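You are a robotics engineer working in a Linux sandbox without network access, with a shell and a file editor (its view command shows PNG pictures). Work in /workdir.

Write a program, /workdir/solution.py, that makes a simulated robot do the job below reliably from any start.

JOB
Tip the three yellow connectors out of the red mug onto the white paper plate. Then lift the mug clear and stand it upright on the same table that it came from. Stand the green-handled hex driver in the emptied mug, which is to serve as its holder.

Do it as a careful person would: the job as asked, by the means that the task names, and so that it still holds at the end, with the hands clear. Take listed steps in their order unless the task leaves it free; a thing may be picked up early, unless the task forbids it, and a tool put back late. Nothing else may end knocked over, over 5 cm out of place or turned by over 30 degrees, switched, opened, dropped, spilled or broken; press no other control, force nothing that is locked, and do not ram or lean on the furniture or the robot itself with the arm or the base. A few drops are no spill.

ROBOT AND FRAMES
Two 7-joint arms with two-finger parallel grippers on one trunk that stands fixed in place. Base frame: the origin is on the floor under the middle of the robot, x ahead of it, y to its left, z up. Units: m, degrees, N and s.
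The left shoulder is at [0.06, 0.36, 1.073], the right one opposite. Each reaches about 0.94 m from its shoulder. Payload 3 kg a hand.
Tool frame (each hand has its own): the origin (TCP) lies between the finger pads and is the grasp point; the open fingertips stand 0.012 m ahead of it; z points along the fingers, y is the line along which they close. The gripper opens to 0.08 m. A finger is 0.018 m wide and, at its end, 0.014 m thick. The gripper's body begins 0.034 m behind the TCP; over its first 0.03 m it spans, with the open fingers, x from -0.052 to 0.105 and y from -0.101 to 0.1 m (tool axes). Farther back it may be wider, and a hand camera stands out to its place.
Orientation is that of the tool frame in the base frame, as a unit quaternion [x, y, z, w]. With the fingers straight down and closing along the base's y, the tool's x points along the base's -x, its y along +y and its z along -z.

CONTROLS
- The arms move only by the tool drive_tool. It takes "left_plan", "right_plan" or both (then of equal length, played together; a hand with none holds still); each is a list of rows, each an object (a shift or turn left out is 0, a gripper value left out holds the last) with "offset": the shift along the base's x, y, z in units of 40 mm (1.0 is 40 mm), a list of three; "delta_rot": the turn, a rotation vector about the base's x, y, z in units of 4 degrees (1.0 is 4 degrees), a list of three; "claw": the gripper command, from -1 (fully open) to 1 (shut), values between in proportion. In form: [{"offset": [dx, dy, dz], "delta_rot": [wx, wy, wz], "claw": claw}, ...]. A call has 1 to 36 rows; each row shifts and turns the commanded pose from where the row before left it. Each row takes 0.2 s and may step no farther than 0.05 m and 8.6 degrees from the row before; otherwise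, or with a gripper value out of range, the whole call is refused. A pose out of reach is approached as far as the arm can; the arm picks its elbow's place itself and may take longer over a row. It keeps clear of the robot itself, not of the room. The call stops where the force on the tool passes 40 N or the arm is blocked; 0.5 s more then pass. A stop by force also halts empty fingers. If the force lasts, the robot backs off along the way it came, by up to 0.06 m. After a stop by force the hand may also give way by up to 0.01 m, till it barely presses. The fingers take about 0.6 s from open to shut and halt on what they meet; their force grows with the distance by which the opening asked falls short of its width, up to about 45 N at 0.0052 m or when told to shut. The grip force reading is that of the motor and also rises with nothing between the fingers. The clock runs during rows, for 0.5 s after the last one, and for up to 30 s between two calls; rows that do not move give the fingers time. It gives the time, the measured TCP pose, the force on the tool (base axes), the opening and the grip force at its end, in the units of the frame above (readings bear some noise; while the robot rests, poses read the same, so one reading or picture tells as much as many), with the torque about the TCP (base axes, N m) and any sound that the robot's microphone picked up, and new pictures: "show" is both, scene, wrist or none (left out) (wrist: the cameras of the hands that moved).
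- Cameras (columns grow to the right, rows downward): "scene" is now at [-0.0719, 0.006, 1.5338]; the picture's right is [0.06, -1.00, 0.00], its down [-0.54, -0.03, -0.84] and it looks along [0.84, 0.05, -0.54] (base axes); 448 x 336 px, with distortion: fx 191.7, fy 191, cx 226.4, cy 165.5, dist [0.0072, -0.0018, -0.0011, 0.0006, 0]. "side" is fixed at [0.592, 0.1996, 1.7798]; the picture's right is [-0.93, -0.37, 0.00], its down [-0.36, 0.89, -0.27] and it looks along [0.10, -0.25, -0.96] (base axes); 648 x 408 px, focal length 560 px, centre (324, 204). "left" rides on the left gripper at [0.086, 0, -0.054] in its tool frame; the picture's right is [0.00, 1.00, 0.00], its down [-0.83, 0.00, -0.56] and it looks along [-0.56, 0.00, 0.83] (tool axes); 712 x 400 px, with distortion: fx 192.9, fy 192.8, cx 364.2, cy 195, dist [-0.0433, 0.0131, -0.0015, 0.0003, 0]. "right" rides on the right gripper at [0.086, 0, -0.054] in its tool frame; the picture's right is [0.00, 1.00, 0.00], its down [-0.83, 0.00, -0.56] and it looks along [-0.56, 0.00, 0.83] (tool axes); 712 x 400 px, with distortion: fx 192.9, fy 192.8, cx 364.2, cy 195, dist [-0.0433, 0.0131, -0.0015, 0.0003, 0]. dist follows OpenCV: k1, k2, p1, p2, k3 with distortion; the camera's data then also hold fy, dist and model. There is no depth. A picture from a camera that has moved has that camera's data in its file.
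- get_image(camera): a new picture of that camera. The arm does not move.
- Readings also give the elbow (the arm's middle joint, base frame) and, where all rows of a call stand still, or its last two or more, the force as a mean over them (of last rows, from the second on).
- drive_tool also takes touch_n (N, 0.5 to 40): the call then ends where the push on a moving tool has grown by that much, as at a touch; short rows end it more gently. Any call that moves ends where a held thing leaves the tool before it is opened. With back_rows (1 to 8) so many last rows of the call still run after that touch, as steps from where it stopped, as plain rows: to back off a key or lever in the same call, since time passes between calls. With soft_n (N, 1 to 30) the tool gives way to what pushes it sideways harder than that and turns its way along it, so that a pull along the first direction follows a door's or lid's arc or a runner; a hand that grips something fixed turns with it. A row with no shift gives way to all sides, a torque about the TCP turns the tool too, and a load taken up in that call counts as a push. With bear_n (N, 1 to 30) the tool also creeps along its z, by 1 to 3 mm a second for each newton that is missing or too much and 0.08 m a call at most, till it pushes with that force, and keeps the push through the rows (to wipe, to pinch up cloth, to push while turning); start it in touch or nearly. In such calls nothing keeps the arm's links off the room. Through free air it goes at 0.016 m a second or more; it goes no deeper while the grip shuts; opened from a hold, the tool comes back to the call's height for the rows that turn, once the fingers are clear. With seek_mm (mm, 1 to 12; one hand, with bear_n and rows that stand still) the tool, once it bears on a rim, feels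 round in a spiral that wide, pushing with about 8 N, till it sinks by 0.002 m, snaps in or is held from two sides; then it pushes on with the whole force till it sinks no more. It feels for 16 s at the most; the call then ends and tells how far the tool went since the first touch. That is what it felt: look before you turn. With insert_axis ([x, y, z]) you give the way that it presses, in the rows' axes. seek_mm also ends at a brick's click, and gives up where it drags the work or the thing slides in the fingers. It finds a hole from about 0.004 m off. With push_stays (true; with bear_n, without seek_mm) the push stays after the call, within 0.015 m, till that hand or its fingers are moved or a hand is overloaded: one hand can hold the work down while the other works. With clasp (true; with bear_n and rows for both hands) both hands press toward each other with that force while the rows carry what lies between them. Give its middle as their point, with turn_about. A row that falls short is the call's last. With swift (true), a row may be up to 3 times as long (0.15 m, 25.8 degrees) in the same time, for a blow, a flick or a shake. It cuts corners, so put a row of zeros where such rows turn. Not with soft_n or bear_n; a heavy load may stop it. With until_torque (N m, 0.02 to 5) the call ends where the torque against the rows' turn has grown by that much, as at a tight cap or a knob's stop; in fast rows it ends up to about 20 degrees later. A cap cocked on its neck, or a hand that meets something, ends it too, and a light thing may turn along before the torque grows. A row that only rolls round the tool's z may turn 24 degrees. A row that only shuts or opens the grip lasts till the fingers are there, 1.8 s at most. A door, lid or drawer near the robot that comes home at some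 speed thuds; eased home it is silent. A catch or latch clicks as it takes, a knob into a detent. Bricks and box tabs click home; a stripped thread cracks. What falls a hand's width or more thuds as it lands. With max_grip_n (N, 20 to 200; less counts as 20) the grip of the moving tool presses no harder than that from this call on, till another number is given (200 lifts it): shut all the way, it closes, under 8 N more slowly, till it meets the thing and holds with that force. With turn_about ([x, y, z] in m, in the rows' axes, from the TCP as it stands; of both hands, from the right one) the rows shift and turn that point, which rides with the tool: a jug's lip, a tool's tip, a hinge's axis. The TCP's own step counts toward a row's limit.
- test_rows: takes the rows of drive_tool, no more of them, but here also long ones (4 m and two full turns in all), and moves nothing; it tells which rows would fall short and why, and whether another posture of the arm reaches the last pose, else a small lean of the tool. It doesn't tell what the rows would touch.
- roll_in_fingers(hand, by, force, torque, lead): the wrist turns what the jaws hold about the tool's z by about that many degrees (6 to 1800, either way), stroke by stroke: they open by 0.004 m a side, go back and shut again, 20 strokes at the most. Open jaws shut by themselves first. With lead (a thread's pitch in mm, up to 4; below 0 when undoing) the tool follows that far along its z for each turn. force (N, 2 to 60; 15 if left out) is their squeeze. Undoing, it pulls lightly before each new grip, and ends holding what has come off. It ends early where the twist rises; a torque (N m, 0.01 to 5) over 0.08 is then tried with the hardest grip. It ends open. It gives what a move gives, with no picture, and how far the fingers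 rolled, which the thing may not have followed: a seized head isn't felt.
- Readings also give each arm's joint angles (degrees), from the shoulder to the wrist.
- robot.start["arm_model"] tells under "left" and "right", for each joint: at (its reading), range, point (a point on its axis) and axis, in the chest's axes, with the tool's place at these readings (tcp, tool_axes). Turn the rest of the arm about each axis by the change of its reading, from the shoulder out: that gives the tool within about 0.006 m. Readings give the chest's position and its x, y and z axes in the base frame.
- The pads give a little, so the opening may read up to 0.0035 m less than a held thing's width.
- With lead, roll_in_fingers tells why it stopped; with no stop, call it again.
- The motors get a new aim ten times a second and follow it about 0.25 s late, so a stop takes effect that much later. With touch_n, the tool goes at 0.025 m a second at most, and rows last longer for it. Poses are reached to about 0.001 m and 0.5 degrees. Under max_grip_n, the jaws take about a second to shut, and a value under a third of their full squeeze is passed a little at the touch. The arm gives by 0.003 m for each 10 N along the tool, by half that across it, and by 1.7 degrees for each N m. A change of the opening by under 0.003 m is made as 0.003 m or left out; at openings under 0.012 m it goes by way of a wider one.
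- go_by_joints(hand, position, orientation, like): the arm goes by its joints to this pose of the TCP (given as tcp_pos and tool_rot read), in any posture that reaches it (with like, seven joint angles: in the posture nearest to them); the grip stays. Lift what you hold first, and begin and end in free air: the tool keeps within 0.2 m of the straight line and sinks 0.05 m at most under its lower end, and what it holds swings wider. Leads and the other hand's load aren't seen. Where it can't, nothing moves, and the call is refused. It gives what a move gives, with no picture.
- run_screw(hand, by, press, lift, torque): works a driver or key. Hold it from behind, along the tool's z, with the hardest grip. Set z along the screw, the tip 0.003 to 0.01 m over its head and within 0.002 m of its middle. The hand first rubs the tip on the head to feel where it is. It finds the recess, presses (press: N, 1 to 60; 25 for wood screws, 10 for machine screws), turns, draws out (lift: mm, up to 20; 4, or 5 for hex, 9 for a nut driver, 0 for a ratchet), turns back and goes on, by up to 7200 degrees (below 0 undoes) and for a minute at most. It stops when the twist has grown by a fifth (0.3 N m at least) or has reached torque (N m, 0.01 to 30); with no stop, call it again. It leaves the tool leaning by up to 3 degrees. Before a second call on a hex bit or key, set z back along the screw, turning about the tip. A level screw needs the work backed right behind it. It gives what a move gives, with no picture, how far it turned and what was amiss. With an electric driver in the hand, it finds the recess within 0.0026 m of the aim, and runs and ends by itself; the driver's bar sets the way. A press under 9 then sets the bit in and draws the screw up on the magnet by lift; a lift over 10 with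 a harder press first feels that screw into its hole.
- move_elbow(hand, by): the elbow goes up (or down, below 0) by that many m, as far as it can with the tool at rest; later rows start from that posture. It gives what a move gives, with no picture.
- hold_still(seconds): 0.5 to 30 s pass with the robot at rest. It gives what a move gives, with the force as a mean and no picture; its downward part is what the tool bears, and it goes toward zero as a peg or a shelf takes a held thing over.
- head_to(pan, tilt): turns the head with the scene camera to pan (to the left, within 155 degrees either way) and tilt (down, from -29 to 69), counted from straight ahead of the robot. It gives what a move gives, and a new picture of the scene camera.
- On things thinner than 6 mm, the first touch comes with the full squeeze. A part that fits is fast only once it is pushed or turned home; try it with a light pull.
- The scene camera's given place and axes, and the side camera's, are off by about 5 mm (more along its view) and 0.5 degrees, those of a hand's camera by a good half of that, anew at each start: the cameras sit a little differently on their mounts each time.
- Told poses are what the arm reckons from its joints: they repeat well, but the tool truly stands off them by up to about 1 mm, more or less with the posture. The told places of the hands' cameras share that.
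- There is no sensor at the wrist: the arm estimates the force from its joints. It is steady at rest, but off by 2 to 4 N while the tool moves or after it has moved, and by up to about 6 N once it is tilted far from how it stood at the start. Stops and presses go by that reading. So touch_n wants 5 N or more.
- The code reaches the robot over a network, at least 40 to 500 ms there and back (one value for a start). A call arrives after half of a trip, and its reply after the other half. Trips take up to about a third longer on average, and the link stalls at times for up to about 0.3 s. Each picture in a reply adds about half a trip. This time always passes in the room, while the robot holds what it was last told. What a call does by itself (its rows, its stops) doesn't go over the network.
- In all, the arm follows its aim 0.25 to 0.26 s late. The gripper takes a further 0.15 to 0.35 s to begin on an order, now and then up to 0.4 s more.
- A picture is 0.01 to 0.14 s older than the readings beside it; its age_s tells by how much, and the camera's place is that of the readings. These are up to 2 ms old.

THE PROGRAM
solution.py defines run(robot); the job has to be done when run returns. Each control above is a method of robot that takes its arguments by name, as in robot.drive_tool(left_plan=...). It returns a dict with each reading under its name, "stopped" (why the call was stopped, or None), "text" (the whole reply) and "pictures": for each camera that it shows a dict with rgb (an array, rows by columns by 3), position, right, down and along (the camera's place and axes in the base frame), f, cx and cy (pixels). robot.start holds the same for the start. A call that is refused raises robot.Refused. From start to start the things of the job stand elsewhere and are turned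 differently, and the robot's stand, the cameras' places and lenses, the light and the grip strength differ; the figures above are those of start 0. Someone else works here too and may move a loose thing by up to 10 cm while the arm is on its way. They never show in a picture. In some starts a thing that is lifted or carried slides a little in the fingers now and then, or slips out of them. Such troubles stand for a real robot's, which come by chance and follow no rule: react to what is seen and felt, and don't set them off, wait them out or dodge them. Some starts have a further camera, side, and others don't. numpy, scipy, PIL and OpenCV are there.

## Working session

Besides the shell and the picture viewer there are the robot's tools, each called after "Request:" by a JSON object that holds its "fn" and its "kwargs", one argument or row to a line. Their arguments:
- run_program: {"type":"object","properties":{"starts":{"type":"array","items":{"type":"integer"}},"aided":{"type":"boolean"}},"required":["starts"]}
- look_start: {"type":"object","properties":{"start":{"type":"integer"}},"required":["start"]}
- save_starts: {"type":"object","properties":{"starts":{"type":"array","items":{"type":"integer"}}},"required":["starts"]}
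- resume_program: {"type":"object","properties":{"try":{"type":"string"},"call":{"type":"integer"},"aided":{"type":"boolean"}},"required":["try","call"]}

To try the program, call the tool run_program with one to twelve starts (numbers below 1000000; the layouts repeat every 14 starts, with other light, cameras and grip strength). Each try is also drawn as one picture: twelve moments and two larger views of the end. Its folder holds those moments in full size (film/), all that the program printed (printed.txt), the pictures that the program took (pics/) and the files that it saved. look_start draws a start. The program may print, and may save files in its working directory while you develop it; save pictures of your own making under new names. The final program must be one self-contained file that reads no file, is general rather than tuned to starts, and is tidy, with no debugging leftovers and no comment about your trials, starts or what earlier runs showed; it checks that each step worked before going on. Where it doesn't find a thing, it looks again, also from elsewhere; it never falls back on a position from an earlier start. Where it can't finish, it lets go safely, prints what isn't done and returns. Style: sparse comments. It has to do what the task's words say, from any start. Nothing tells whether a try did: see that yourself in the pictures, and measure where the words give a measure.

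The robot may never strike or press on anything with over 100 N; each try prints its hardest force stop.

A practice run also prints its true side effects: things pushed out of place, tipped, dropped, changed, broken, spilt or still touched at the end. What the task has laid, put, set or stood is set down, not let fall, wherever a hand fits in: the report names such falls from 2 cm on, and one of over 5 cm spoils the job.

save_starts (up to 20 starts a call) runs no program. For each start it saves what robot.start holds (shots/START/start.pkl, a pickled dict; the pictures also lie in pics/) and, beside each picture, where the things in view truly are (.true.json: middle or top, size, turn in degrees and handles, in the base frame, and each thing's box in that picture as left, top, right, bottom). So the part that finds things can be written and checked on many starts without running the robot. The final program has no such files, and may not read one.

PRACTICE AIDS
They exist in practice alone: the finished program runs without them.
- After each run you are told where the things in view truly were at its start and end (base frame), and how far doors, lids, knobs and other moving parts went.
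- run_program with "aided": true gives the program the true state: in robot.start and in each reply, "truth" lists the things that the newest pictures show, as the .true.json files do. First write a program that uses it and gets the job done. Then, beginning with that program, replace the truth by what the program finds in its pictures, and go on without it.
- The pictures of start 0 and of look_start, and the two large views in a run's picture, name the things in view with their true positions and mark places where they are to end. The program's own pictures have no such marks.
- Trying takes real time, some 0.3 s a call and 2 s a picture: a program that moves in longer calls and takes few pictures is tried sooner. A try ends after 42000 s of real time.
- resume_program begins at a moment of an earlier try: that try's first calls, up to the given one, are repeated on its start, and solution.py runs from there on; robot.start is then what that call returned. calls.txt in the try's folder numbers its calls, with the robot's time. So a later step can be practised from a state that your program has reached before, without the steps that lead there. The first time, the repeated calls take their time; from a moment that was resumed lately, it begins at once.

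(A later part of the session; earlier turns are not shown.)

Request:
{"fn": "run_program", "kwargs": {
  "starts": [108,109,110,111,112,113,114,115,116,117,118,119],
  "aided": true
}}

```text
start 108: the program ran to its end; ended at 161 s after 116 calls; force stops 0; side effects: none; picture: runs/012_start108/film.png
truly, at the start (base frame, m): mug middle [0.692, 0.07, 0.787], turned 180.0 degrees; paper plate middle [0.748, -0.133, 0.749], turned 3.0 degrees; power connector middle [0.696, 0.062, 0.751], turned 0.0 degrees; power connector middle [0.724, 0.062, 0.751], turned 0.0 degrees; power connector middle [0.71, 0.085, 0.751], turned 0.0 degrees; second window-side table top top [0.975, 0.413, 0.74], turned -88.0 degrees; hex driver middle [0.84, 0.206, 0.748], turned 13.0 degrees
truly, at the end (base frame, m): mug middle [0.812, 0.089, 0.787], turned -179.0 degrees; paper plate middle [0.748, -0.133, 0.749], turned 3.0 degrees; power connector middle [0.732, -0.143, 0.749], turned -101.0 degrees; power connector middle [0.763, -0.122, 0.749], turned -57.0 degrees; power connector middle [0.722, -0.121, 0.749], turned 12.0 degrees; second window-side table top top [0.975, 0.413, 0.74], turned -88.0 degrees; hex driver middle [0.84, 0.206, 0.748], turned 13.0 degrees; tool pouch middle [0.937, 0.023, 0.791], turned 90.0 degrees; build sheet middle [1.102, -0.067, 0.74], its own corners [[0.927, -0.019, 0.74], [0.999, -0.217, 0.74], [1.278, -0.115, 0.741], [1.206, 0.082, 0.74]], 100% lying open
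Setback: the right arm fell short: 
Setback: the right arm fell short: 
Setback: the left arm fell short: 
Setback: the left arm fell short: 
Setback: the left arm fell short: 
Setback: no arm can get at the mug's handle
Setback: the left arm fell short: 
Setback: the left arm fell short: 
Setback: the left arm fell short: 
Setback: no arm can get at the mug's handle
Setback: the left arm fell short: 
Setback: the left arm fell short: 
Setback: the left arm fell short: 
Setback: no arm can get at the mug's handle
Setback: the left arm fell short: 
Setback: the left arm fell short: 
Setback: the left arm fell short: 
Setback: no arm can get at the mug's handle
Setback: the left arm fell short: 
Setback: the left arm fell short: 
Setback: the left arm fell short: 
Setback: no arm can get at the mug's handle
Setback: the left arm fell short: 
Setback: the left arm fell short: 
Setback: the left arm fell short: 
Setback: no arm can get at the mug's handle
Setback: the left arm fell short: 
Setback: the left arm fell short: 
Setback: the left arm fell short: 
Not done: emptying the mug and standing it down, and standing the driver in it.

start 109: the program ran to its end; ended at 166 s after 103 calls; force stops 0; side effects: none; picture: runs/012_start109/film.png
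truly, at the start (base frame, m): mug middle [0.642, 0.02, 0.787], turned 180.0 degrees; paper plate middle [0.727, -0.301, 0.749], turned -72.0 degrees; power connector middle [0.646, 0.012, 0.751], turned 0.0 degrees; power connector middle [0.674, 0.012, 0.751], turned 0.0 degrees; power connector middle [0.66, 0.035, 0.751], turned 0.0 degrees; second window-side table top top [0.925, 0.363, 0.74], turned -88.0 degrees; hex driver middle [0.831, 0.28, 0.748], turned -100.0 degrees; slim can middle [0.782, 0.516, 0.807], turned 55.0 degrees
truly, at the end (base frame, m): mug middle [0.64, 0.019, 0.787], turned -179.0 degrees; paper plate middle [0.727, -0.301, 0.749], turned -72.0 degrees; power connector middle [0.694, -0.348, 0.749], turned 84.0 degrees; power connector middle [0.742, -0.315, 0.749], turned 176.0 degrees; power connector middle [0.715, -0.276, 0.749], turned -45.0 degrees; second window-side table top top [0.925, 0.363, 0.74], turned -88.0 degrees; hex driver middle [0.658, 0.004, 0.82], turned 90.0 degrees; tool pouch middle [0.887, -0.027, 0.791], turned 90.0 degrees
Setback: the hand met something above the driver

start 110: the program ran to its end; ended at 124 s after 83 calls; force stops 0; side effects: none; picture: runs/012_start110/film.png
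truly, at the start (base frame, m): mug middle [0.642, -0.03, 0.787], turned 180.0 degrees; paper plate middle [0.7, -0.296, 0.749], turned -90.0 degrees; power connector middle [0.646, -0.038, 0.751], turned 0.0 degrees; power connector middle [0.674, -0.038, 0.751], turned 0.0 degrees; power connector middle [0.66, -0.015, 0.751], turned 0.0 degrees; second window-side table top top [0.925, 0.313, 0.74], turned -88.0 degrees; hex driver middle [0.837, 0.125, 0.748], turned 43.0 degrees
truly, at the end (base frame, m): mug middle [0.645, -0.031, 0.787], turned -177.0 degrees; paper plate middle [0.7, -0.296, 0.749], turned -90.0 degrees; power connector middle [0.653, -0.326, 0.749], turned 110.0 degrees; power connector middle [0.694, -0.283, 0.749], turned -84.0 degrees; power connector middle [0.706, -0.303, 0.749], turned 101.0 degrees; second window-side table top top [0.925, 0.313, 0.74], turned -88.0 degrees; hex driver middle [0.663, -0.045, 0.82], turned 91.0 degrees; tool pouch middle [0.887, -0.077, 0.791], turned 90.0 degrees

start 111: the program ran to its end; ended at 119 s after 79 calls; force stops 0; side effects: none; picture: runs/012_start111/film.png
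truly, at the start (base frame, m): mug middle [0.642, 0.02, 0.787], turned 180.0 degrees; paper plate middle [0.678, -0.297, 0.749], turned 165.0 degrees; power connector middle [0.646, 0.012, 0.751], turned 0.0 degrees; power connector middle [0.674, 0.012, 0.751], turned 0.0 degrees; power connector middle [0.66, 0.035, 0.751], turned 0.0 degrees; second window-side table top top [0.925, 0.363, 0.74], turned -88.0 degrees; hex driver middle [0.742, 0.219, 0.748], turned 40.0 degrees
truly, at the end (base frame, m): mug middle [0.639, 0.018, 0.787], turned -177.0 degrees; paper plate middle [0.678, -0.297, 0.749], turned 165.0 degrees; power connector middle [0.667, -0.359, 0.749], turned 84.0 degrees; power connector middle [0.682, -0.317, 0.749], turned 17.0 degrees; power connector middle [0.645, -0.284, 0.753], turned -9.0 degrees; second window-side table top top [0.925, 0.363, 0.74], turned -88.0 degrees; hex driver middle [0.659, 0.004, 0.82], turned 89.0 degrees; tool pouch middle [0.887, -0.027, 0.791], turned 90.0 degrees

start 112: the program ran to its end; ended at 450 s after 273 calls; force stops 0; side effects: none; picture: runs/012_start112/film.png
truly, at the start (base frame, m): mug middle [0.692, 0.07, 0.787], turned 180.0 degrees; paper plate middle [0.712, -0.14, 0.749], turned -76.0 degrees; power connector middle [0.696, 0.062, 0.751], turned 0.0 degrees; power connector middle [0.724, 0.062, 0.751], turned 0.0 degrees; power connector middle [0.71, 0.085, 0.751], turned 0.0 degrees; second window-side table top top [0.975, 0.413, 0.74], turned -88.0 degrees; hex driver middle [0.811, 0.21, 0.748], turned -59.0 degrees
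truly, at the end (base frame, m): mug middle [0.693, 0.069, 0.787], turned -179.0 degrees; paper plate middle [0.712, -0.14, 0.749], turned -76.0 degrees; power connector middle [0.701, -0.156, 0.749], turned -85.0 degrees; power connector middle [0.721, -0.123, 0.749], turned 39.0 degrees; power connector middle [0.701, -0.139, 0.753], turned 6.0 degrees; second window-side table top top [0.975, 0.413, 0.74], turned -88.0 degrees; hex driver middle [0.811, 0.21, 0.748], turned -59.0 degrees; slim can middle [0.832, 0.566, 0.807], turned 55.0 degrees
Setback: the left arm fell short: 
Setback: the right arm fell short: 
Setback: the right arm fell short: 
Setback: the right arm fell short: 
Setback: the right arm fell short: 
Setback: the right arm fell short: 
Setback: the right arm fell short: 
Setback: the right arm fell short: 
Not done: emptying the mug and standing it down, and standing the driver in it.

start 113: the program ran to its end; ended at 186 s after 143 calls; force stops 0; side effects: none; picture: runs/012_start113/film.png
truly, at the start (base frame, m): mug middle [0.642, -0.03, 0.787], turned 180.0 degrees; paper plate middle [0.735, -0.366, 0.749], turned 95.0 degrees; power connector middle [0.646, -0.038, 0.751], turned 0.0 degrees; power connector middle [0.674, -0.038, 0.751], turned 0.0 degrees; power connector middle [0.66, -0.015, 0.751], turned 0.0 degrees; second window-side table top top [0.925, 0.313, 0.74], turned -88.0 degrees; hex driver middle [0.762, 0.095, 0.748], turned 143.0 degrees
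truly, at the end (base frame, m): mug middle [0.637, -0.028, 0.787], turned -175.0 degrees; paper plate middle [0.735, -0.366, 0.749], turned 95.0 degrees; power connector middle [0.75, -0.371, 0.749], turned 99.0 degrees; power connector middle [0.729, -0.382, 0.749], turned 90.0 degrees; power connector middle [0.71, -0.421, 0.749], turned 151.0 degrees; second window-side table top top [0.925, 0.313, 0.74], turned -88.0 degrees; hex driver middle [0.658, -0.041, 0.82], turned 89.0 degrees; tool pouch middle [0.887, -0.077, 0.791], turned 90.0 degrees
Setback: the mug is not empty yet

start 114: the program ran to its end; ended at 203 s after 129 calls; force stops 0; side effects: none; picture: runs/012_start114/film.png
truly, at the start (base frame, m): mug middle [0.642, 0.02, 0.787], turned 180.0 degrees; paper plate middle [0.676, -0.209, 0.749], turned 0.0 degrees; power connector middle [0.646, 0.012, 0.751], turned 0.0 degrees; power connector middle [0.674, 0.012, 0.751], turned 0.0 degrees; power connector middle [0.66, 0.035, 0.751], turned 0.0 degrees; second window-side table top top [0.925, 0.363, 0.74], turned -88.0 degrees; hex driver middle [0.818, 0.191, 0.748], turned 125.0 degrees; slim can middle [0.782, 0.516, 0.807], turned 55.0 degrees
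truly, at the end (base frame, m): mug middle [0.643, 0.019, 0.787], turned -177.0 degrees; paper plate middle [0.676, -0.209, 0.749], turned 0.0 degrees; power connector middle [0.646, -0.232, 0.749], turned 129.0 degrees; power connector middle [0.664, -0.212, 0.749], turned 94.0 degrees; power connector middle [0.691, -0.221, 0.749], turned -18.0 degrees; second window-side table top top [0.925, 0.363, 0.74], turned -88.0 degrees; hex driver middle [0.662, 0.005, 0.82], turned 91.0 degrees; tool pouch middle [0.887, -0.027, 0.791], turned 90.0 degrees
Setback: it slipped out of the fingers
Setback: the fingers missed the driver

start 115: the program ran to its end; ended at 170 s after 106 calls; force stops 0; side effects: none; picture: runs/012_start115/film.png
truly, at the start (base frame, m): mug middle [0.642, 0.07, 0.787], turned 180.0 degrees; paper plate middle [0.664, -0.185, 0.749], turned 85.0 degrees; power connector middle [0.646, 0.062, 0.751], turned 0.0 degrees; power connector middle [0.674, 0.062, 0.751], turned 0.0 degrees; power connector middle [0.66, 0.085, 0.751], turned 0.0 degrees; second window-side table top top [0.925, 0.413, 0.74], turned -88.0 degrees; hex driver middle [0.813, 0.389, 0.748], turned 129.0 degrees; slim can middle [0.782, 0.566, 0.807], turned 55.0 degrees
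truly, at the end (base frame, m): mug middle [0.639, 0.071, 0.787], turned 179.0 degrees; paper plate middle [0.664, -0.185, 0.749], turned 85.0 degrees; power connector middle [0.68, -0.2, 0.749], turned 144.0 degrees; power connector middle [0.656, -0.181, 0.753], turned 95.0 degrees; power connector middle [0.661, -0.233, 0.749], turned -146.0 degrees; second window-side table top top [0.925, 0.413, 0.74], turned -88.0 degrees; hex driver middle [0.657, 0.056, 0.82], turned 90.0 degrees; tool pouch middle [0.887, 0.023, 0.791], turned 90.0 degrees
Setback: the fingers missed the driver

start 116: the program ran to its end; ended at 128 s after 83 calls; force stops 0; side effects: none; picture: runs/012_start116/film.png
truly, at the start (base frame, m): mug middle [0.642, 0.02, 0.787], turned 180.0 degrees; paper plate middle [0.669, -0.264, 0.749], turned 69.0 degrees; power connector middle [0.646, 0.012, 0.751], turned 0.0 degrees; power connector middle [0.674, 0.012, 0.751], turned 0.0 degrees; power connector middle [0.66, 0.035, 0.751], turned 0.0 degrees; second window-side table top top [0.925, 0.363, 0.74], turned -88.0 degrees; hex driver middle [0.659, 0.316, 0.748], turned -4.0 degrees
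truly, at the end (base frame, m): mug middle [0.641, 0.02, 0.787], turned 179.0 degrees; paper plate middle [0.669, -0.264, 0.749], turned 69.0 degrees; power connector middle [0.687, -0.265, 0.749], turned 97.0 degrees; power connector middle [0.677, -0.279, 0.753], turned 99.0 degrees; power connector middle [0.667, -0.316, 0.753], turned -69.0 degrees; second window-side table top top [0.925, 0.363, 0.74], turned -88.0 degrees; hex driver middle [0.658, 0.004, 0.82], turned 89.0 degrees; tool pouch middle [0.887, -0.027, 0.791], turned 90.0 degrees

start 117: the program ran to its end; ended at 126 s after 83 calls; force stops 0; side effects: none; picture: runs/012_start117/film.png
truly, at the start (base frame, m): mug middle [0.642, -0.03, 0.787], turned 180.0 degrees; paper plate middle [0.669, -0.229, 0.749], turned 95.0 degrees; power connector middle [0.646, -0.038, 0.751], turned 0.0 degrees; power connector middle [0.674, -0.038, 0.751], turned 0.0 degrees; power connector middle [0.66, -0.015, 0.751], turned 0.0 degrees; second window-side table top top [0.925, 0.313, 0.74], turned -88.0 degrees; hex driver middle [0.621, 0.374, 0.748], turned -4.0 degrees; slim can middle [0.782, 0.466, 0.807], turned 55.0 degrees
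truly, at the end (base frame, m): mug middle [0.643, -0.027, 0.787], turned -178.0 degrees; paper plate middle [0.669, -0.229, 0.749], turned 95.0 degrees; power connector middle [0.657, -0.249, 0.749], turned 101.0 degrees; power connector middle [0.658, -0.217, 0.749], turned 170.0 degrees; power connector middle [0.687, -0.26, 0.749], turned -170.0 degrees; second window-side table top top [0.925, 0.313, 0.74], turned -88.0 degrees; hex driver middle [0.662, -0.041, 0.82], turned 90.0 degrees; tool pouch middle [0.887, -0.077, 0.791], turned 90.0 degrees

start 118: the program ran to its end; ended at 156 s after 83 calls; force stops 0; side effects: none; picture: runs/012_start118/film.png
truly, at the start (base frame, m): mug middle [0.642, 0.02, 0.787], turned 180.0 degrees; paper plate middle [0.685, -0.198, 0.749], turned 99.0 degrees; power connector middle [0.646, 0.012, 0.751], turned 0.0 degrees; power connector middle [0.674, 0.012, 0.751], turned 0.0 degrees; power connector middle [0.66, 0.035, 0.751], turned 0.0 degrees; second window-side table top top [0.925, 0.363, 0.74], turned -88.0 degrees; hex driver middle [0.608, 0.324, 0.748], turned -62.0 degrees
truly, at the end (base frame, m): mug middle [0.641, 0.02, 0.787], turned 179.0 degrees; paper plate middle [0.685, -0.198, 0.749], turned 99.0 degrees; power connector middle [0.698, -0.202, 0.749], turned 80.0 degrees; power connector middle [0.675, -0.217, 0.749], turned 85.0 degrees; power connector middle [0.663, -0.233, 0.753], turned -48.0 degrees; second window-side table top top [0.925, 0.363, 0.74], turned -88.0 degrees; hex driver middle [0.659, 0.004, 0.82], turned 88.0 degrees; tool pouch middle [0.887, -0.027, 0.791], turned 90.0 degrees

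start 119: the program ran to its end; ended at 159 s after 83 calls; force stops 0; side effects: none; picture: runs/012_start119/film.png
truly, at the start (base frame, m): mug middle [0.642, 0.02, 0.787], turned 180.0 degrees; paper plate middle [0.68, -0.243, 0.749], turned -83.0 degrees; power connector middle [0.646, 0.012, 0.751], turned 0.0 degrees; power connector middle [0.674, 0.012, 0.751], turned 0.0 degrees; power connector middle [0.66, 0.035, 0.751], turned 0.0 degrees; second window-side table top top [0.925, 0.363, 0.74], turned -88.0 degrees; hex driver middle [0.754, 0.215, 0.748], turned -124.0 degrees; slim can middle [0.782, 0.516, 0.807], turned 55.0 degrees
truly, at the end (base frame, m): mug middle [0.644, 0.018, 0.787], turned -179.0 degrees; paper plate middle [0.68, -0.243, 0.749], turned -83.0 degrees; power connector middle [0.663, -0.274, 0.749], turned 99.0 degrees; power connector middle [0.705, -0.29, 0.753], turned 101.0 degrees; power connector middle [0.67, -0.22, 0.749], turned -33.0 degrees; second window-side table top top [0.925, 0.363, 0.74], turned -88.0 degrees; hex driver middle [0.662, 0.003, 0.82], turned 87.0 degrees; tool pouch middle [0.887, -0.027, 0.791], turned 90.0 degrees
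```

```bash
cd /workdir; for s in 108 112 113; do echo == $s; head -60 runs/012_start$s/log.txt | cut -c1-190; done
```

```text
== 108
0s c2 fit_standing_mug ov 0.87 [709, 70, 740] 1 
0s c2 fit_standing_mug ov 0.87 [709, 70, 739] 1 
0s c2 fit_standing_mug ov 0.69 [707, 70, 740] 126 
0s c2 fit_standing_mug ov 0.69 [706, 70, 740] -165 
0s c2 fit_standing_mug ov 0.67 [706, 70, 741] -102 
0s c2 fit_standing_mug ov 0.70 [708, 70, 739] -50 
0s c2 fit_standing_mug ov 0.87 [709, 70, 739] 0 
0s c2 spot_mug [709, 70, 739] yaw 0 tilt 0 | err [-2, 0, 0] true yaw 180.0 tilt 0 
0s c2 find_plate [745, -130, 739] err [-3, 3] score 0.70 
0s c2 spot_driver [807, 199, 748] yaw 15 tilt -0 | err [-1, 2, 0] true yaw 13.0 tilt 0 
0s c3 plan_pour ('right', 'p [-65, 0, 71] z [ 0.82  0.   -0.57] x [0.57 0.   0.82]', -90, 0.5) 
12s c7 fit_standing_mug ov 0.87 [709, 71, 739] 0 
16s c10 fit_standing_mug ov 0.85 [708, 71, 739] 0 
18s c12 fit_standing_mug ov 0.84 [708, 71, 740] 0 
20s c14 fit_standing_mug ov 0.78 [708, 71, 740] 0 
24s c16 take_mug table 0.7387 w 0.0139 
24s c17 fit_held_mug ov 0.80 tcp in mug [-66, -2, 72] [709, 70, 767] yaw -1 tilt 1 | err [-1, 1, 0] true yaw 180.0 tilt 2 
24s c17 find_plate [747, -130, 739] err [-1, 3] score 0.73 
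28s c19 fit_held_mug ov 0.85 tcp in mug [-66, -2, 72] [724, 21, 767] yaw -34 tilt 2 | err [-1, 1, 0] true yaw 148.0 tilt 4 
28s c19 find_plate [747, -130, 739] err [-1, 3] score 0.73 
32s c21 fit_held_mug ov 0.79 tcp in mug [-67, -1, 73] [732, -2, 792] yaw -66 tilt 47 | err [-1, 1, 0] true yaw 115.0 tilt 50 
36s c23 fit_held_mug ov 0.83 tcp in mug [-67, -1, 72] [748, 6, 815] yaw 98 tilt 95 | err [0, 0, 1] true yaw -94.0 tilt 96 
38s c25 fit_held_mug ov 0.82 tcp in mug [-67, -1, 72] [748, 0, 826] yaw 90 tilt 102 | err [0, 0, 1] true yaw -94.0 tilt 104 
42s c27 fit_held_mug ov 0.81 tcp in mug [-66, -2, 71] [748, -11, 839] yaw 91 tilt 111 | err [0, -1, 1] true yaw -93.0 tilt 112 
45s c29 fit_held_mug ov 0.79 tcp in mug [-66, -3, 71] [747, -22, 850] yaw 92 tilt 120 | err [1, -2, 1] true yaw -93.0 tilt 122 
45s c29 yellow_in_mug False 
45s c29 pour done (1.9)
49s c32 fit_held_mug ov 0.83 tcp in mug [-66, -1, 72] [748, 7, 828] yaw 61 tilt 93 | err [1, 0, 1] true yaw -117.0 tilt 95 
53s c34 fit_held_mug ov 0.82 tcp in mug [-66, -1, 73] [732, -2, 807] yaw -67 tilt 47 | err [-1, 1, 0] true yaw 114.0 tilt 49 
56s c36 fit_held_mug ov 0.85 tcp in mug [-66, -2, 72] [731, 3, 784] yaw -46 tilt 1 | err [0, 2, 0] true yaw 135.0 tilt 3 
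56s c36 spot_driver [807, 199, 747] yaw 13 tilt -0 | err [0, 0, -1] true yaw 13.0 tilt 0 
56s c36 free_spot [-30, 30, -1] 
60s c38 fit_held_mug ov 0.81 tcp in mug [-66, -2, 73] [679, 99, 773] yaw -0 tilt 0 | err [-1, 0, -1] true yaw -179.0 tilt 2 
65s c40   STOP stopped in row 9 (right hand): the force on the tool changed by as much as was asked; the commanded 
68s c42 let_go z 0.8114 [('mug', [0.662, 0.1, 0.787], 0), ('hex driver', [0.84, 0.206, 0.748], 0)] 
68s c42 put_mug done (1.0)
69s c44 fit_standing_mug ov 0.66 [678, 100, 739] 1 
69s c44 spot_mug None 
76s c46 empty_mug SETBACK the right arm fell short: 
86s c50 clear_hands done 
86s c52 fit_standing_mug ov 0.87 [679, 100, 739] 1 
86s c52 spot_mug [679, 100, 739] yaw 1 tilt 0 | err [-2, -1, -1] true yaw -179.0 tilt 0 
86s c52 find_plate [747, -132, 739] err [-1, 1] score 0.75 
86s c52 spot_driver [807, 200, 747] yaw 13 tilt -0 | err [0, 1, -1] true yaw 13.0 tilt 0 
86s c52 free_spot [-60, 120, -1] 
96s c57 fit_standing_mug ov 0.85 [679, 101, 736] 1 
99s c60 fit_standing_mug ov 0.83 [679, 101, 736] 1 
101s c62 fit_standing_mug ov 0.83 [678, 101, 739] 1 
104s c64 fit_standing_mug ov 0.77 [677, 101, 740] 1 
107s c66 take_mug table 0.7365 w 0.0138 
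108s c68 fit_held_mug ov 0.76 tcp in mug [-65, -2, 73] [681, 99, 785] yaw -0 tilt 3 | err [-2, 0, 0] true yaw -179.0 tilt 0 
108s c68 spot_driver None 
108s c68 free_spot [120, 20, -3] 
111s c70 fit_held_mug ov 0.79 tcp in mug [-65, -1, 72] [829, 90, 772] yaw -0 tilt 1 | err [-2, 0, -1] true yaw -179.0 tilt 3 
116s c72   STOP stopped in row 7 (right hand): the force on the tool changed by as much as was asked; the commanded 
119s c74 let_go z 0.8125 [('mug', [0.812, 0.089, 0.787], 0), ('hex driver', [0.84, 0.206, 0.748], 0)] 
119s c74 put_mug done 
121s c76 fit_standing_mug ov 0.57 [829, 90, 736] 1 
121s c76 spot_mug None 
125s c78 empty_mug SETBACK the right arm fell short: 
== 112
0s c2 fit_standing_mug ov 0.85 [708, 69, 740] 1 
0s c2 fit_standing_mug ov 0.85 [708, 69, 740] 1 
0s c2 fit_standing_mug ov 0.67 [703, 71, 743] 110 
0s c2 fit_standing_mug ov 0.68 [705, 70, 741] 166 
0s c2 fit_standing_mug ov 0.64 [703, 69, 743] -106 
0s c2 fit_standing_mug ov 0.69 [705, 69, 742] -45 
0s c2 fit_standing_mug ov 0.85 [708, 69, 740] 1 
0s c2 spot_mug [708, 69, 740] yaw 1 tilt 0 | err [-3, -1, 1] true yaw 180.0 tilt 0 
0s c2 find_plate [708, -139, 740] err [-4, 1] score 0.71 
0s c2 spot_driver [787, 239, 749] yaw -58 tilt -0 | err [-7, 1, 1] true yaw -59.0 tilt 0 
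0s c3 plan_pour ('right', 'p [-65, 0, 71] z [ 0.82  0.   -0.57] x [0.57 0.   0.82]', -90, 0.5) 
13s c7 fit_standing_mug ov 0.86 [708, 69, 738] -0 
17s c10 fit_standing_mug ov 0.84 [707, 69, 739] -0 
19s c12 fit_standing_mug ov 0.82 [707, 69, 739] -0 
22s c14 fit_standing_mug ov 0.76 [707, 70, 740] -0 
26s c16 take_mug table 0.7380 w 0.0139 
26s c17 fit_held_mug ov 0.78 tcp in mug [-65, -1, 73] [710, 69, 769] yaw -1 tilt 2 | err [-2, 0, -1] true yaw -180.0 tilt 0 
26s c17 find_plate [710, -139, 738] err [-2, 1] score 0.76 
30s c19 fit_held_mug ov 0.80 tcp in mug [-66, -1, 72] [708, 14, 769] yaw -34 tilt 0 | err [-3, 0, 0] true yaw 147.0 tilt 2 
30s c19 find_plate [710, -139, 738] err [-2, 1] score 0.76 
34s c21 fit_held_mug ov 0.75 tcp in mug [-67, 1, 72] [696, -11, 792] yaw -65 tilt 46 | err [-2, 0, 0] true yaw 115.0 tilt 49 
38s c23 fit_held_mug ov 0.79 tcp in mug [-66, 1, 71] [712, -2, 816] yaw 92 tilt 95 | err [-2, 0, 1] true yaw -88.0 tilt 97 
41s c25 fit_held_mug ov 0.78 tcp in mug [-66, 2, 71] [710, -9, 827] yaw 85 tilt 102 | err [-3, -1, 1] true yaw -90.0 tilt 104 
45s c27 fit_held_mug ov 0.77 tcp in mug [-66, 2, 70] [711, -20, 837] yaw 89 tilt 111 | err [-2, -1, 0] true yaw -87.0 tilt 112 
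49s c29 fit_held_mug ov 0.73 tcp in mug [-65, 3, 70] [710, -32, 849] yaw 89 tilt 120 | err [-3, -1, 0] true yaw -87.0 tilt 122 
49s c29 yellow_in_mug False 
49s c29 pour done (1.9)
53s c32 fit_held_mug ov 0.80 tcp in mug [-66, 1, 70] [709, -1, 829] yaw 110 tilt 95 | err [-2, -1, 1] true yaw -71.0 tilt 96 
57s c34 fit_held_mug ov 0.71 tcp in mug [-68, 1, 74] [697, -18, 803] yaw -69 tilt 42 | err [-3, 0, 0] true yaw 111.0 tilt 45 
61s c36 fit_held_mug ov 0.75 tcp in mug [-67, 1, 74] [707, -3, 782] yaw -45 tilt 2 | err [-2, 0, 0] true yaw 135.0 tilt 4 
61s c36 spot_driver [796, 237, 746] yaw -59 tilt -0 | err [2, -2, -2] true yaw -59.0 tilt 0 
61s c36 free_spot [0, 0, -2] 
65s c38 fit_held_mug ov 0.73 tcp in mug [-67, -2, 73] [709, 67, 774] yaw -1 tilt 1 | err [-2, -1, -1] true yaw -180.0 tilt 2 
69s c40   STOP stopped in row 7 (right hand): the force on the tool changed by as much as was asked; the commanded 
73s c42 let_go z 0.8152 [('mug', [0.69, 0.073, 0.787], 0), ('hex driver', [0.811, 0.21, 0.748], 0)] 
73s c42 put_mug done (1.1)
74s c44 fit_standing_mug ov 0.60 [706, 73, 738] 2 
74s c44 spot_mug None 
77s c45 empty_mug SETBACK the left arm fell short: 
88s c49 clear_hands done 
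88s c51 fit_standing_mug ov 0.82 [707, 74, 738] 3 
88s c51 spot_mug [707, 74, 738] yaw 3 tilt 0 | err [-2, 0, -2] true yaw -178.0 tilt 0 
88s c51 find_plate [710, -139, 738] err [-2, 1] score 0.70 
88s c51 spot_driver [789, 240, 746] yaw -55 tilt -0 | err [-3, 2, -2] true yaw -59.0 tilt 0 
88s c51 free_spot [0, 0, -2] 
99s c56 fit_standing_mug ov 0.86 [706, 73, 739] 2 
102s c59 fit_standing_mug ov 0.84 [706, 73, 739] 2 
105s c61 fit_standing_mug ov 0.81 [705, 73, 739] 2 
108s c63 fit_standing_mug ov 0.77 [705, 73, 740] 2 
112s c65 take_mug table 0.7387 w 0.0139 
113s c67 fit_held_mug ov 0.79 tcp in mug [-65, -1, 72] [708, 73, 785] yaw 1 tilt 2 | err [-3, -1, 0] true yaw -178.0 tilt 0 
113s c67 spot_driver [794, 238, 747] yaw -60 tilt -0 | err [0, -1, -1] true yaw -59.0 tilt 0 
113s c67 free_spot [0, 0, -1] 
114s c69 fit_held_mug ov 0.78 tcp in mug [-65, -1, 72] [709, 69, 774] yaw -0 tilt 0 | err [-3, -1, 0] true yaw -179.0 tilt 2 
119s c71   STOP stopped in row 9 (right hand): the force on the tool changed by as much as was asked; the commanded 
123s c73 let_go z 0.8127 [('mug', [0.692, 0.07, 0.787], 0), ('hex driver', [0.811, 0.21, 0.748], 0)] 
123s c73 put_mug done 
125s c75 fit_standing_mug ov 0.64 [707, 70, 739] 1 
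125s c75 spot_mug None 
129s c77 empty_mug SETBACK the right arm fell short: 
== 113
0s c2 fit_standing_mug ov 0.88 [666, -31, 733] -1 
0s c2 fit_standing_mug ov 0.73 [660, -30, 737] 50 
0s c2 fit_standing_mug ov 0.73 [659, -31, 737] 131 
0s c2 fit_standing_mug ov 0.79 [660, -31, 737] -166 
0s c2 fit_standing_mug ov 0.76 [656, -31, 742] -162 
0s c2 fit_standing_mug ov 0.88 [665, -31, 733] -1 
0s c2 fit_standing_mug ov 0.88 [666, -31, 733] -1 
0s c2 spot_mug [666, -31, 733] yaw -1 tilt 0 | err [5, -1, -7] true yaw 180.0 tilt 0 
0s c2 find_plate [740, -371, 733] err [5, -5] score 0.62 
0s c2 spot_driver [792, 76, 741] yaw 143 tilt -0 | err [3, 1, -7] true yaw 143.0 tilt 0 
0s c3   test_rows right hand would fall short: row 3, 4, 5, 6, 7, 8, 9, 10, 11, 12, 13 (row 3: the arm would meet the other arm; short by 0.06 m and 31.0 degrees; another posture of the arm 
0s c4   test_rows right hand would fall short: row 3, 4, 5, 6, 7, 8, 9, 10, 11, 12 (row 3: the arm would meet the other arm; short by 0.06 m and 31.0 degrees; another posture of the arm reac
0s c5   test_rows right hand would fall short: row 3, 4, 5, 6, 7, 8, 9, 10, 11 (row 3: the arm would meet the other arm; short by 0.06 m and 31.0 degrees; another posture of the arm reaches 
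0s c6   test_rows right hand would fall short: row 3, 4, 5, 6, 7, 8, 9, 10, 11, 12, 13 (row 3: the arm would meet the other arm; short by 0.06 m and 31.0 degrees; another posture of the arm 
0s c7   test_rows right hand would fall short: row 3, 4, 5, 6, 7, 8, 9, 10, 11, 12 (row 3: the arm would meet the other arm; short by 0.06 m and 31.0 degrees; another posture of the arm reac
0s c8   test_rows right hand would fall short: row 3, 4, 5, 6, 7, 8, 9, 10, 11 (row 3: the arm would meet the other arm; short by 0.06 m and 31.0 degrees; another posture of the arm reaches 
0s c9   test_rows right hand would fall short: row 3, 4, 5, 6, 7, 8, 9, 10, 11, 12, 13 (row 3: the arm would meet the other arm; short by 0.06 m and 31.0 degrees; another posture of the arm 
0s c10   test_rows right hand would fall short: row 3, 4, 5, 6, 7, 8, 9, 10, 11, 12 (row 3: the arm would meet the other arm; short by 0.06 m and 31.0 degrees; another posture of the arm rea
0s c11   test_rows right hand would fall short: row 3, 4, 5, 6, 7, 8, 9, 10, 11 (row 3: the arm would meet the other arm; short by 0.06 m and 31.0 degrees; another posture of the arm reaches
0s c12   test_rows right hand would fall short: row 3, 4, 5, 6, 7, 8, 9, 10, 11, 12 (row 3: the arm would meet the other arm; short by 0.106 m and 57.0 degrees; another posture of the arm re
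0s c13   test_rows right hand would fall short: row 3, 4, 5, 6, 7, 8, 9, 10, 11 (row 3: the arm would meet the other arm; short by 0.106 m and 57.0 degrees; another posture of the arm reache
0s c14   test_rows right hand would fall short: row 3, 4, 5, 6, 7, 8, 9, 10 (row 3: the arm would meet the other arm; short by 0.106 m and 57.0 degrees; another posture of the arm reaches th
0s c15   test_rows right hand would fall short: row 3, 4, 5, 6, 7, 8, 9, 10, 11, 12 (row 3: the arm would meet the other arm; short by 0.106 m and 57.0 degrees; another posture of the arm re
0s c16   test_rows right hand would fall short: row 3, 4, 5, 6, 7, 8, 9, 10, 11 (row 3: the arm would meet the other arm; short by 0.106 m and 57.0 degrees; another posture of the arm reache
0s c17   test_rows right hand would fall short: row 3, 4, 5, 6, 7, 8, 9, 10 (row 3: the arm would meet the other arm; short by 0.106 m and 57.0 degrees; another posture of the arm reaches th
0s c18   test_rows right hand would fall short: row 3, 4, 5, 6, 7, 8, 9, 10, 11, 12, 13 (row 3: the arm would meet the other arm; short by 0.066 m and 35.0 degrees; another posture of the ar
0s c19   test_rows right hand would fall short: row 3, 4, 5, 6, 7, 8, 9, 10, 11, 12 (row 3: the arm would meet the other arm; short by 0.066 m and 35.0 degrees; another posture of the arm re
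0s c20   test_rows right hand would fall short: row 3, 4, 5, 6, 7, 8, 9, 10, 11 (row 3: the arm would meet the other arm; short by 0.066 m and 35.0 degrees; another posture of the arm reache
0s c21   test_rows right hand would fall short: row 3, 4, 5, 6, 7, 8, 9, 10, 11, 12, 13 (row 3: the arm would meet the other arm; short by 0.066 m and 35.0 degrees; another posture of the ar
0s c22   test_rows right hand would fall short: row 3, 4, 5, 6, 7, 8, 9, 10, 11, 12 (row 3: the arm would meet the other arm; short by 0.066 m and 35.0 degrees; another posture of the arm re
0s c23   test_rows right hand would fall short: row 3, 4, 5, 6, 7, 8, 9, 10, 11 (row 3: the arm would meet the other arm; short by 0.066 m and 35.0 degrees; another posture of the arm reache
0s c24   test_rows right hand would fall short: row 3, 4, 5, 6, 7, 8, 9, 10, 11, 12, 13 (row 3: the arm would meet the other arm; short by 0.066 m and 35.0 degrees; another posture of the ar
0s c25   test_rows right hand would fall short: row 3, 4, 5, 6, 7, 8, 9, 10, 11, 12 (row 3: the arm would meet the other arm; short by 0.066 m and 35.0 degrees; another posture of the arm re
0s c26   test_rows right hand would fall short: row 3, 4, 5, 6, 7, 8, 9, 10, 11, 12 (row 3: the arm would meet the other arm; short by 0.066 m and 35.0 degrees; another posture of the arm re
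0s c26 plan_pour None (1.0)
0s c26 free_spot [0, 0, 0] 
0s c27   test_rows right hand would fall short: row 3, 4, 5, 6, 7, 8 (row 3: the arm would meet the other arm; short by 0.06 m and 31.0 degrees; another posture of the arm reaches the last p
16s c32 fit_standing_mug ov 0.85 [662, -30, 741] 0 
19s c35 fit_standing_mug ov 0.82 [662, -30, 741] 0 
21s c37 fit_standing_mug ov 0.80 [662, -30, 742] 0 
23s c39 fit_standing_mug ov 0.74 [661, -30, 742] -0 
26s c41 take_mug table 0.7409 w 0.0136 
27s c43 fit_held_mug ov 0.78 tcp in mug [-65, -2, 73] [665, -32, 788] yaw -2 tilt 3 | err [2, 0, 1] true yaw 180.0 tilt 0 
27s c43 spot_driver [792, 77, 749] yaw 144 tilt -0 | err [3, 1, 1] true yaw 143.0 tilt 0 
27s c43 free_spot [0, 0, 8] 
28s c45 fit_held_mug ov 0.78 tcp in mug [-65, -2, 73] [666, -32, 776] yaw 0 tilt 1 | err [2, 0, 2] true yaw -179.0 tilt 3 
32s c47   STOP stopped in row 8 (left hand): the force on the tool changed by as much as was asked; the commanded p
35s c49 let_go z 0.8155 [('mug', [0.643, -0.03, 0.787], 0), ('hex driver', [0.762, 0.095, 0.748], 0)] 
35s c49 put_mug done 
36s c51 fit_standing_mug ov 0.58 [664, -29, 741] 1 
36s c51 spot_mug None 
45s c55 fit_standing_mug ov 0.83 [661, -32, 741] 1 
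45s c55 spot_mug [661, -32, 741] yaw 1 tilt 0 | err [-1, -2, 1] true yaw -179.0 tilt 0 
45s c55 empty_mug SETBACK the mug is not empty yet
52s c59 clear_hands done 
52s c61 fit_standing_mug ov 0.84 [662, -31, 741] 1 
52s c61 spot_mug [662, -31, 741] yaw 1 tilt 0 | err [0, -1, 1] true yaw -179.0 tilt 0 
52s c61 find_plate [734, -363, 741] err [-1, 3] score 0.57 
52s c61 spot_driver [784, 80, 749] yaw 142 tilt -0 | err [-4, 6, 1] true yaw 143.0 tilt 0 
52s c62 plan_pour ('right', 'p [-65, 0, 71] z [ 0.82  0.   -0.57] x [0.57 0.   0.82]', -90, 0.5) 
```

View /workdir/runs/012_start108/film.png

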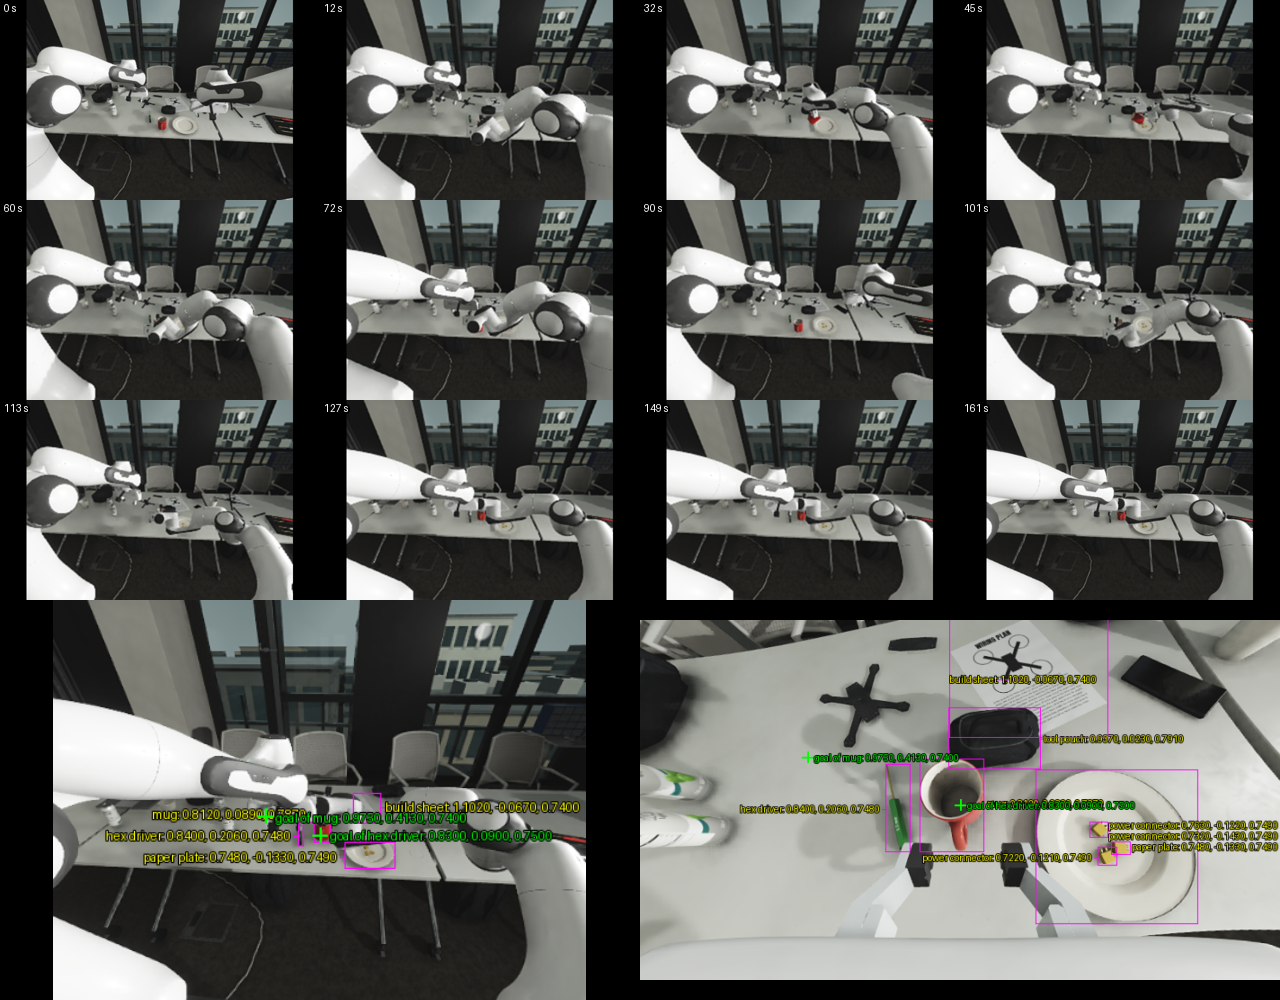

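```bash
cd /workdir; r=runs/012_start108; ls $r $r/pics | tr '\n' ' '; python3 - <<'EOF'
import cv2,glob,numpy as np
r='/workdir/runs/012_start108'
cl=[cv2.imread(f) for f in sorted(glob.glob(r+'/clutter*.png'))[:4]]
ps=sorted(glob.glob(r+'/pics/*.png'))
a=[cv2.imread(r+'/pics/001_left.png'),cv2.imread(r+'/pics/002_right.png')]
top=np.hstack(cl); bot=np.hstack(a); bot=np.pad(bot,((0,0),(0,top.shape[1]-bot.shape[1]),(0,0)))
cv2.imwrite('/workdir/view/a.png',np.vstack([top,bot]))
EOF
```

```text
runs/012_start108: calls.txt clutter002.png clutter007.png clutter052.png clutter057.png clutter083.png clutter089.png clutter095.png clutter100.png clutter106.png clutter112.png film film.png log.txt pics printed.txt solution.py  runs/012_start108/pics: 000_left.json 000_left.png 000_right.json 000_right.png 000_scene.json 000_scene.png 000_side.json 000_side.png 001_left.json 001_left.png 002_right.json 002_right.png 009_right.json 009_right.png 012_right.json 012_right.png 015_right.json 015_right.png 017_right.json 017_right.png 021_right.json 021_right.png 023_right.json 023_right.png 026_right.json 026_right.png 028_right.json 028_right.png 031_right.json 031_right.png 033_right.json 033_right.png 036_right.json 036_right.png 039_right.json 039_right.png 042_right.json 042_right.png 044_right.json 044_right.png 047_right.json 047_right.png 054_right.json 054_right.png 064_left.json 064_left.png 065_right.json 065_right.png 072_right.json 072_right.png 075_right.json 075_right.png 078_right.json 078_right.png 080_right.json 080_right.png 085_right.json 085_right.png 087_right.json 087_right.png 095_right.json 095_right.png 102_left.json 102_left.png 103_right.json 103_right.png 109_left.json 109_left.png 110_right.json 110_right.png 115_left.json 115_left.png 116_right.json 116_right.png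 121_left.json 121_left.png 122_right.json 122_right.png 128_left.json 128_left.png 129_right.json 129_right.png 134_left.json 134_left.png 135_right.json 135_right.png 
```

View /workdir/view/a.png

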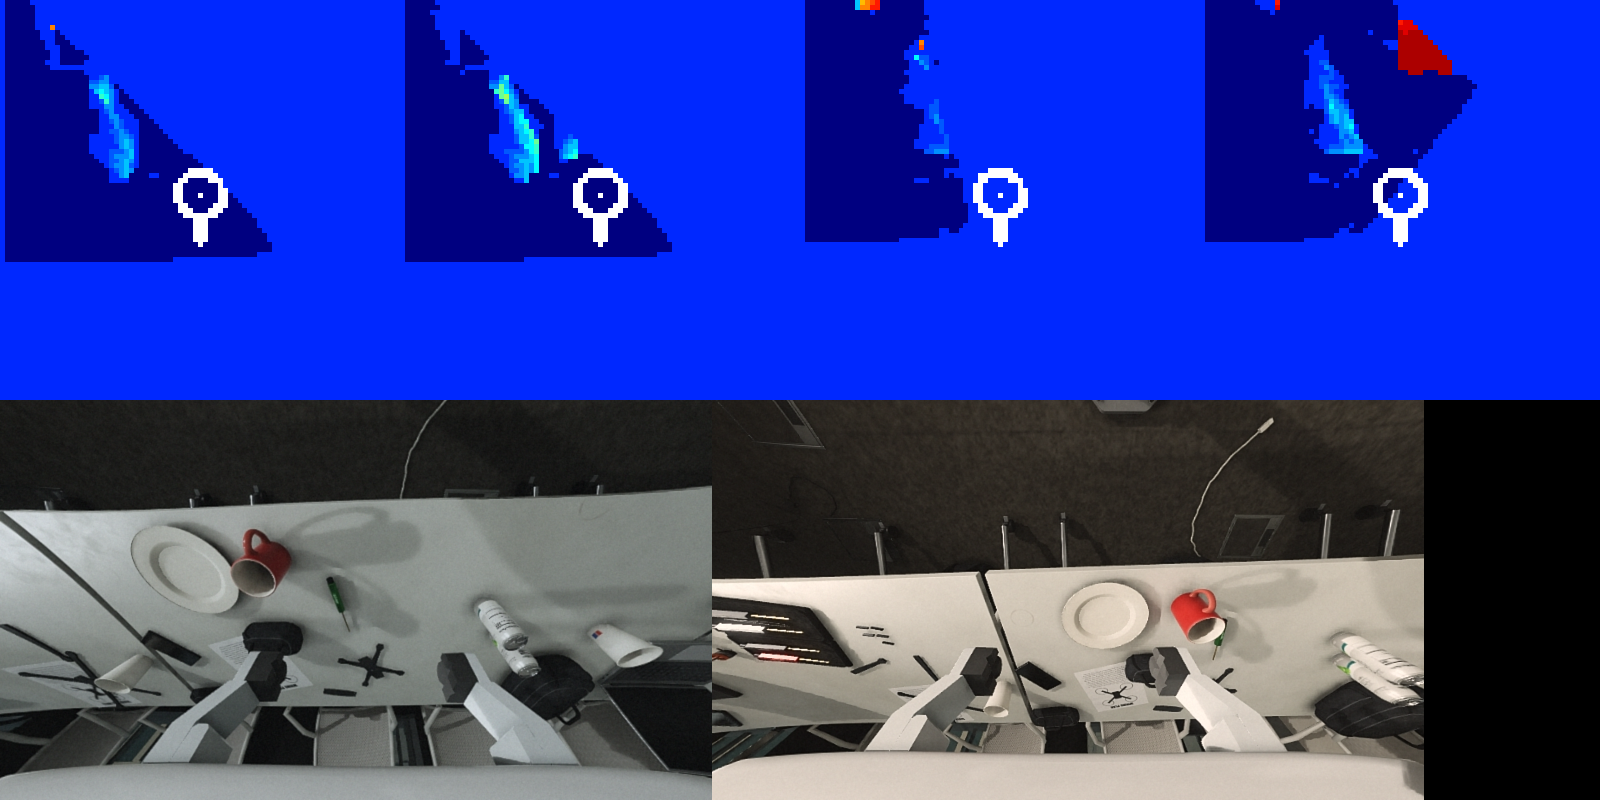

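```bash
cd /workdir; cat dev/data.py; cat dev/t4.py | head -50; cat runs/012_start108/pics/001_left.json; ls shots | tr '\n' ' '
```

```text
import pickle,json,glob,sys,numpy as np
def src(*names):
    g={}
    for f in sorted(glob.glob('/workdir/src/*.py')):
        if not names or f.split('/')[-1][0] in names: exec(compile(open(f).read(),f,'exec'),g)
    return g
def start(s):
    d=pickle.load(open(f'/workdir/shots/{s}/start.pkl','rb')); th={}
    for f in glob.glob(f'/workdir/shots/{s}/pics/*.true.json'):
        for t in json.load(open(f))['things']: th[t['name']]=t
    return d,th
def picture(f):
    import cv2
    p=json.load(open(f[:-4]+'.json')); p['rgb']=cv2.imread(f)[...,::-1].copy(); return p
def tool_of(p,g):
    from scipy.spatial.transform import Rotation
    A=np.array([p['right'],p['down'],p['along']]); s,c=0.5613,0.8276
    B=np.array([[0,1,0],[-c,0,-s],[-s,0,c]]); R=Rotation.from_matrix(A.T@B).as_matrix()
    return g['Pose'](np.array(p['position'])-R@[0.0865,0,-0.0535],R)
from data import *
import time
globals().update(src('a','b','c','d','e'))
d,th=start(0); C=Chain(d,'right')
print(len(driver_grips()))
mug=Pose([0.661,0.02,0.74])
for px in (0.62,0.68,0.75,0.8,0.85):
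  for py in (-0.15,-0.25,-0.4):
    pl=np.array([px,py,0.74]); o=''
    for sl in (35,45):
      for yaw in (-75,-90,-105,-120):
        H=handle_grip(sl)
        a=[C.spare([m@H for m in carrying(mug,pl,yaw,u)]) for u in (0.4,0.2,0)]
        b=C.spare([pouring(pl,yaw,t)@H for t in (110,125)])
        o+=' | '+' '.join('%2.0f'%x for x in a+[b])
    print(px,py,o)
{"position": [0.541, 0.2633, 1.1318], "right": [-0.001, 1.0, 0.0011], "down": [0.8265, 0.0002, 0.5629], "along": [0.5629, 0.0015, -0.8265], "f": 192.9, "cx": 364.2, "cy": 195.0, "fy": 192.8, "dist": [-0.0433, 0.0131, -0.0015, 0.0003, 0], "model": "radial", "age_s": 0.042}0 1 10 11 12 13 14 15 16 17 18 19 2 20 21 22 23 24 25 26 27 28 29 3 30 31 32 33 4 5 6 7 8 9 
```

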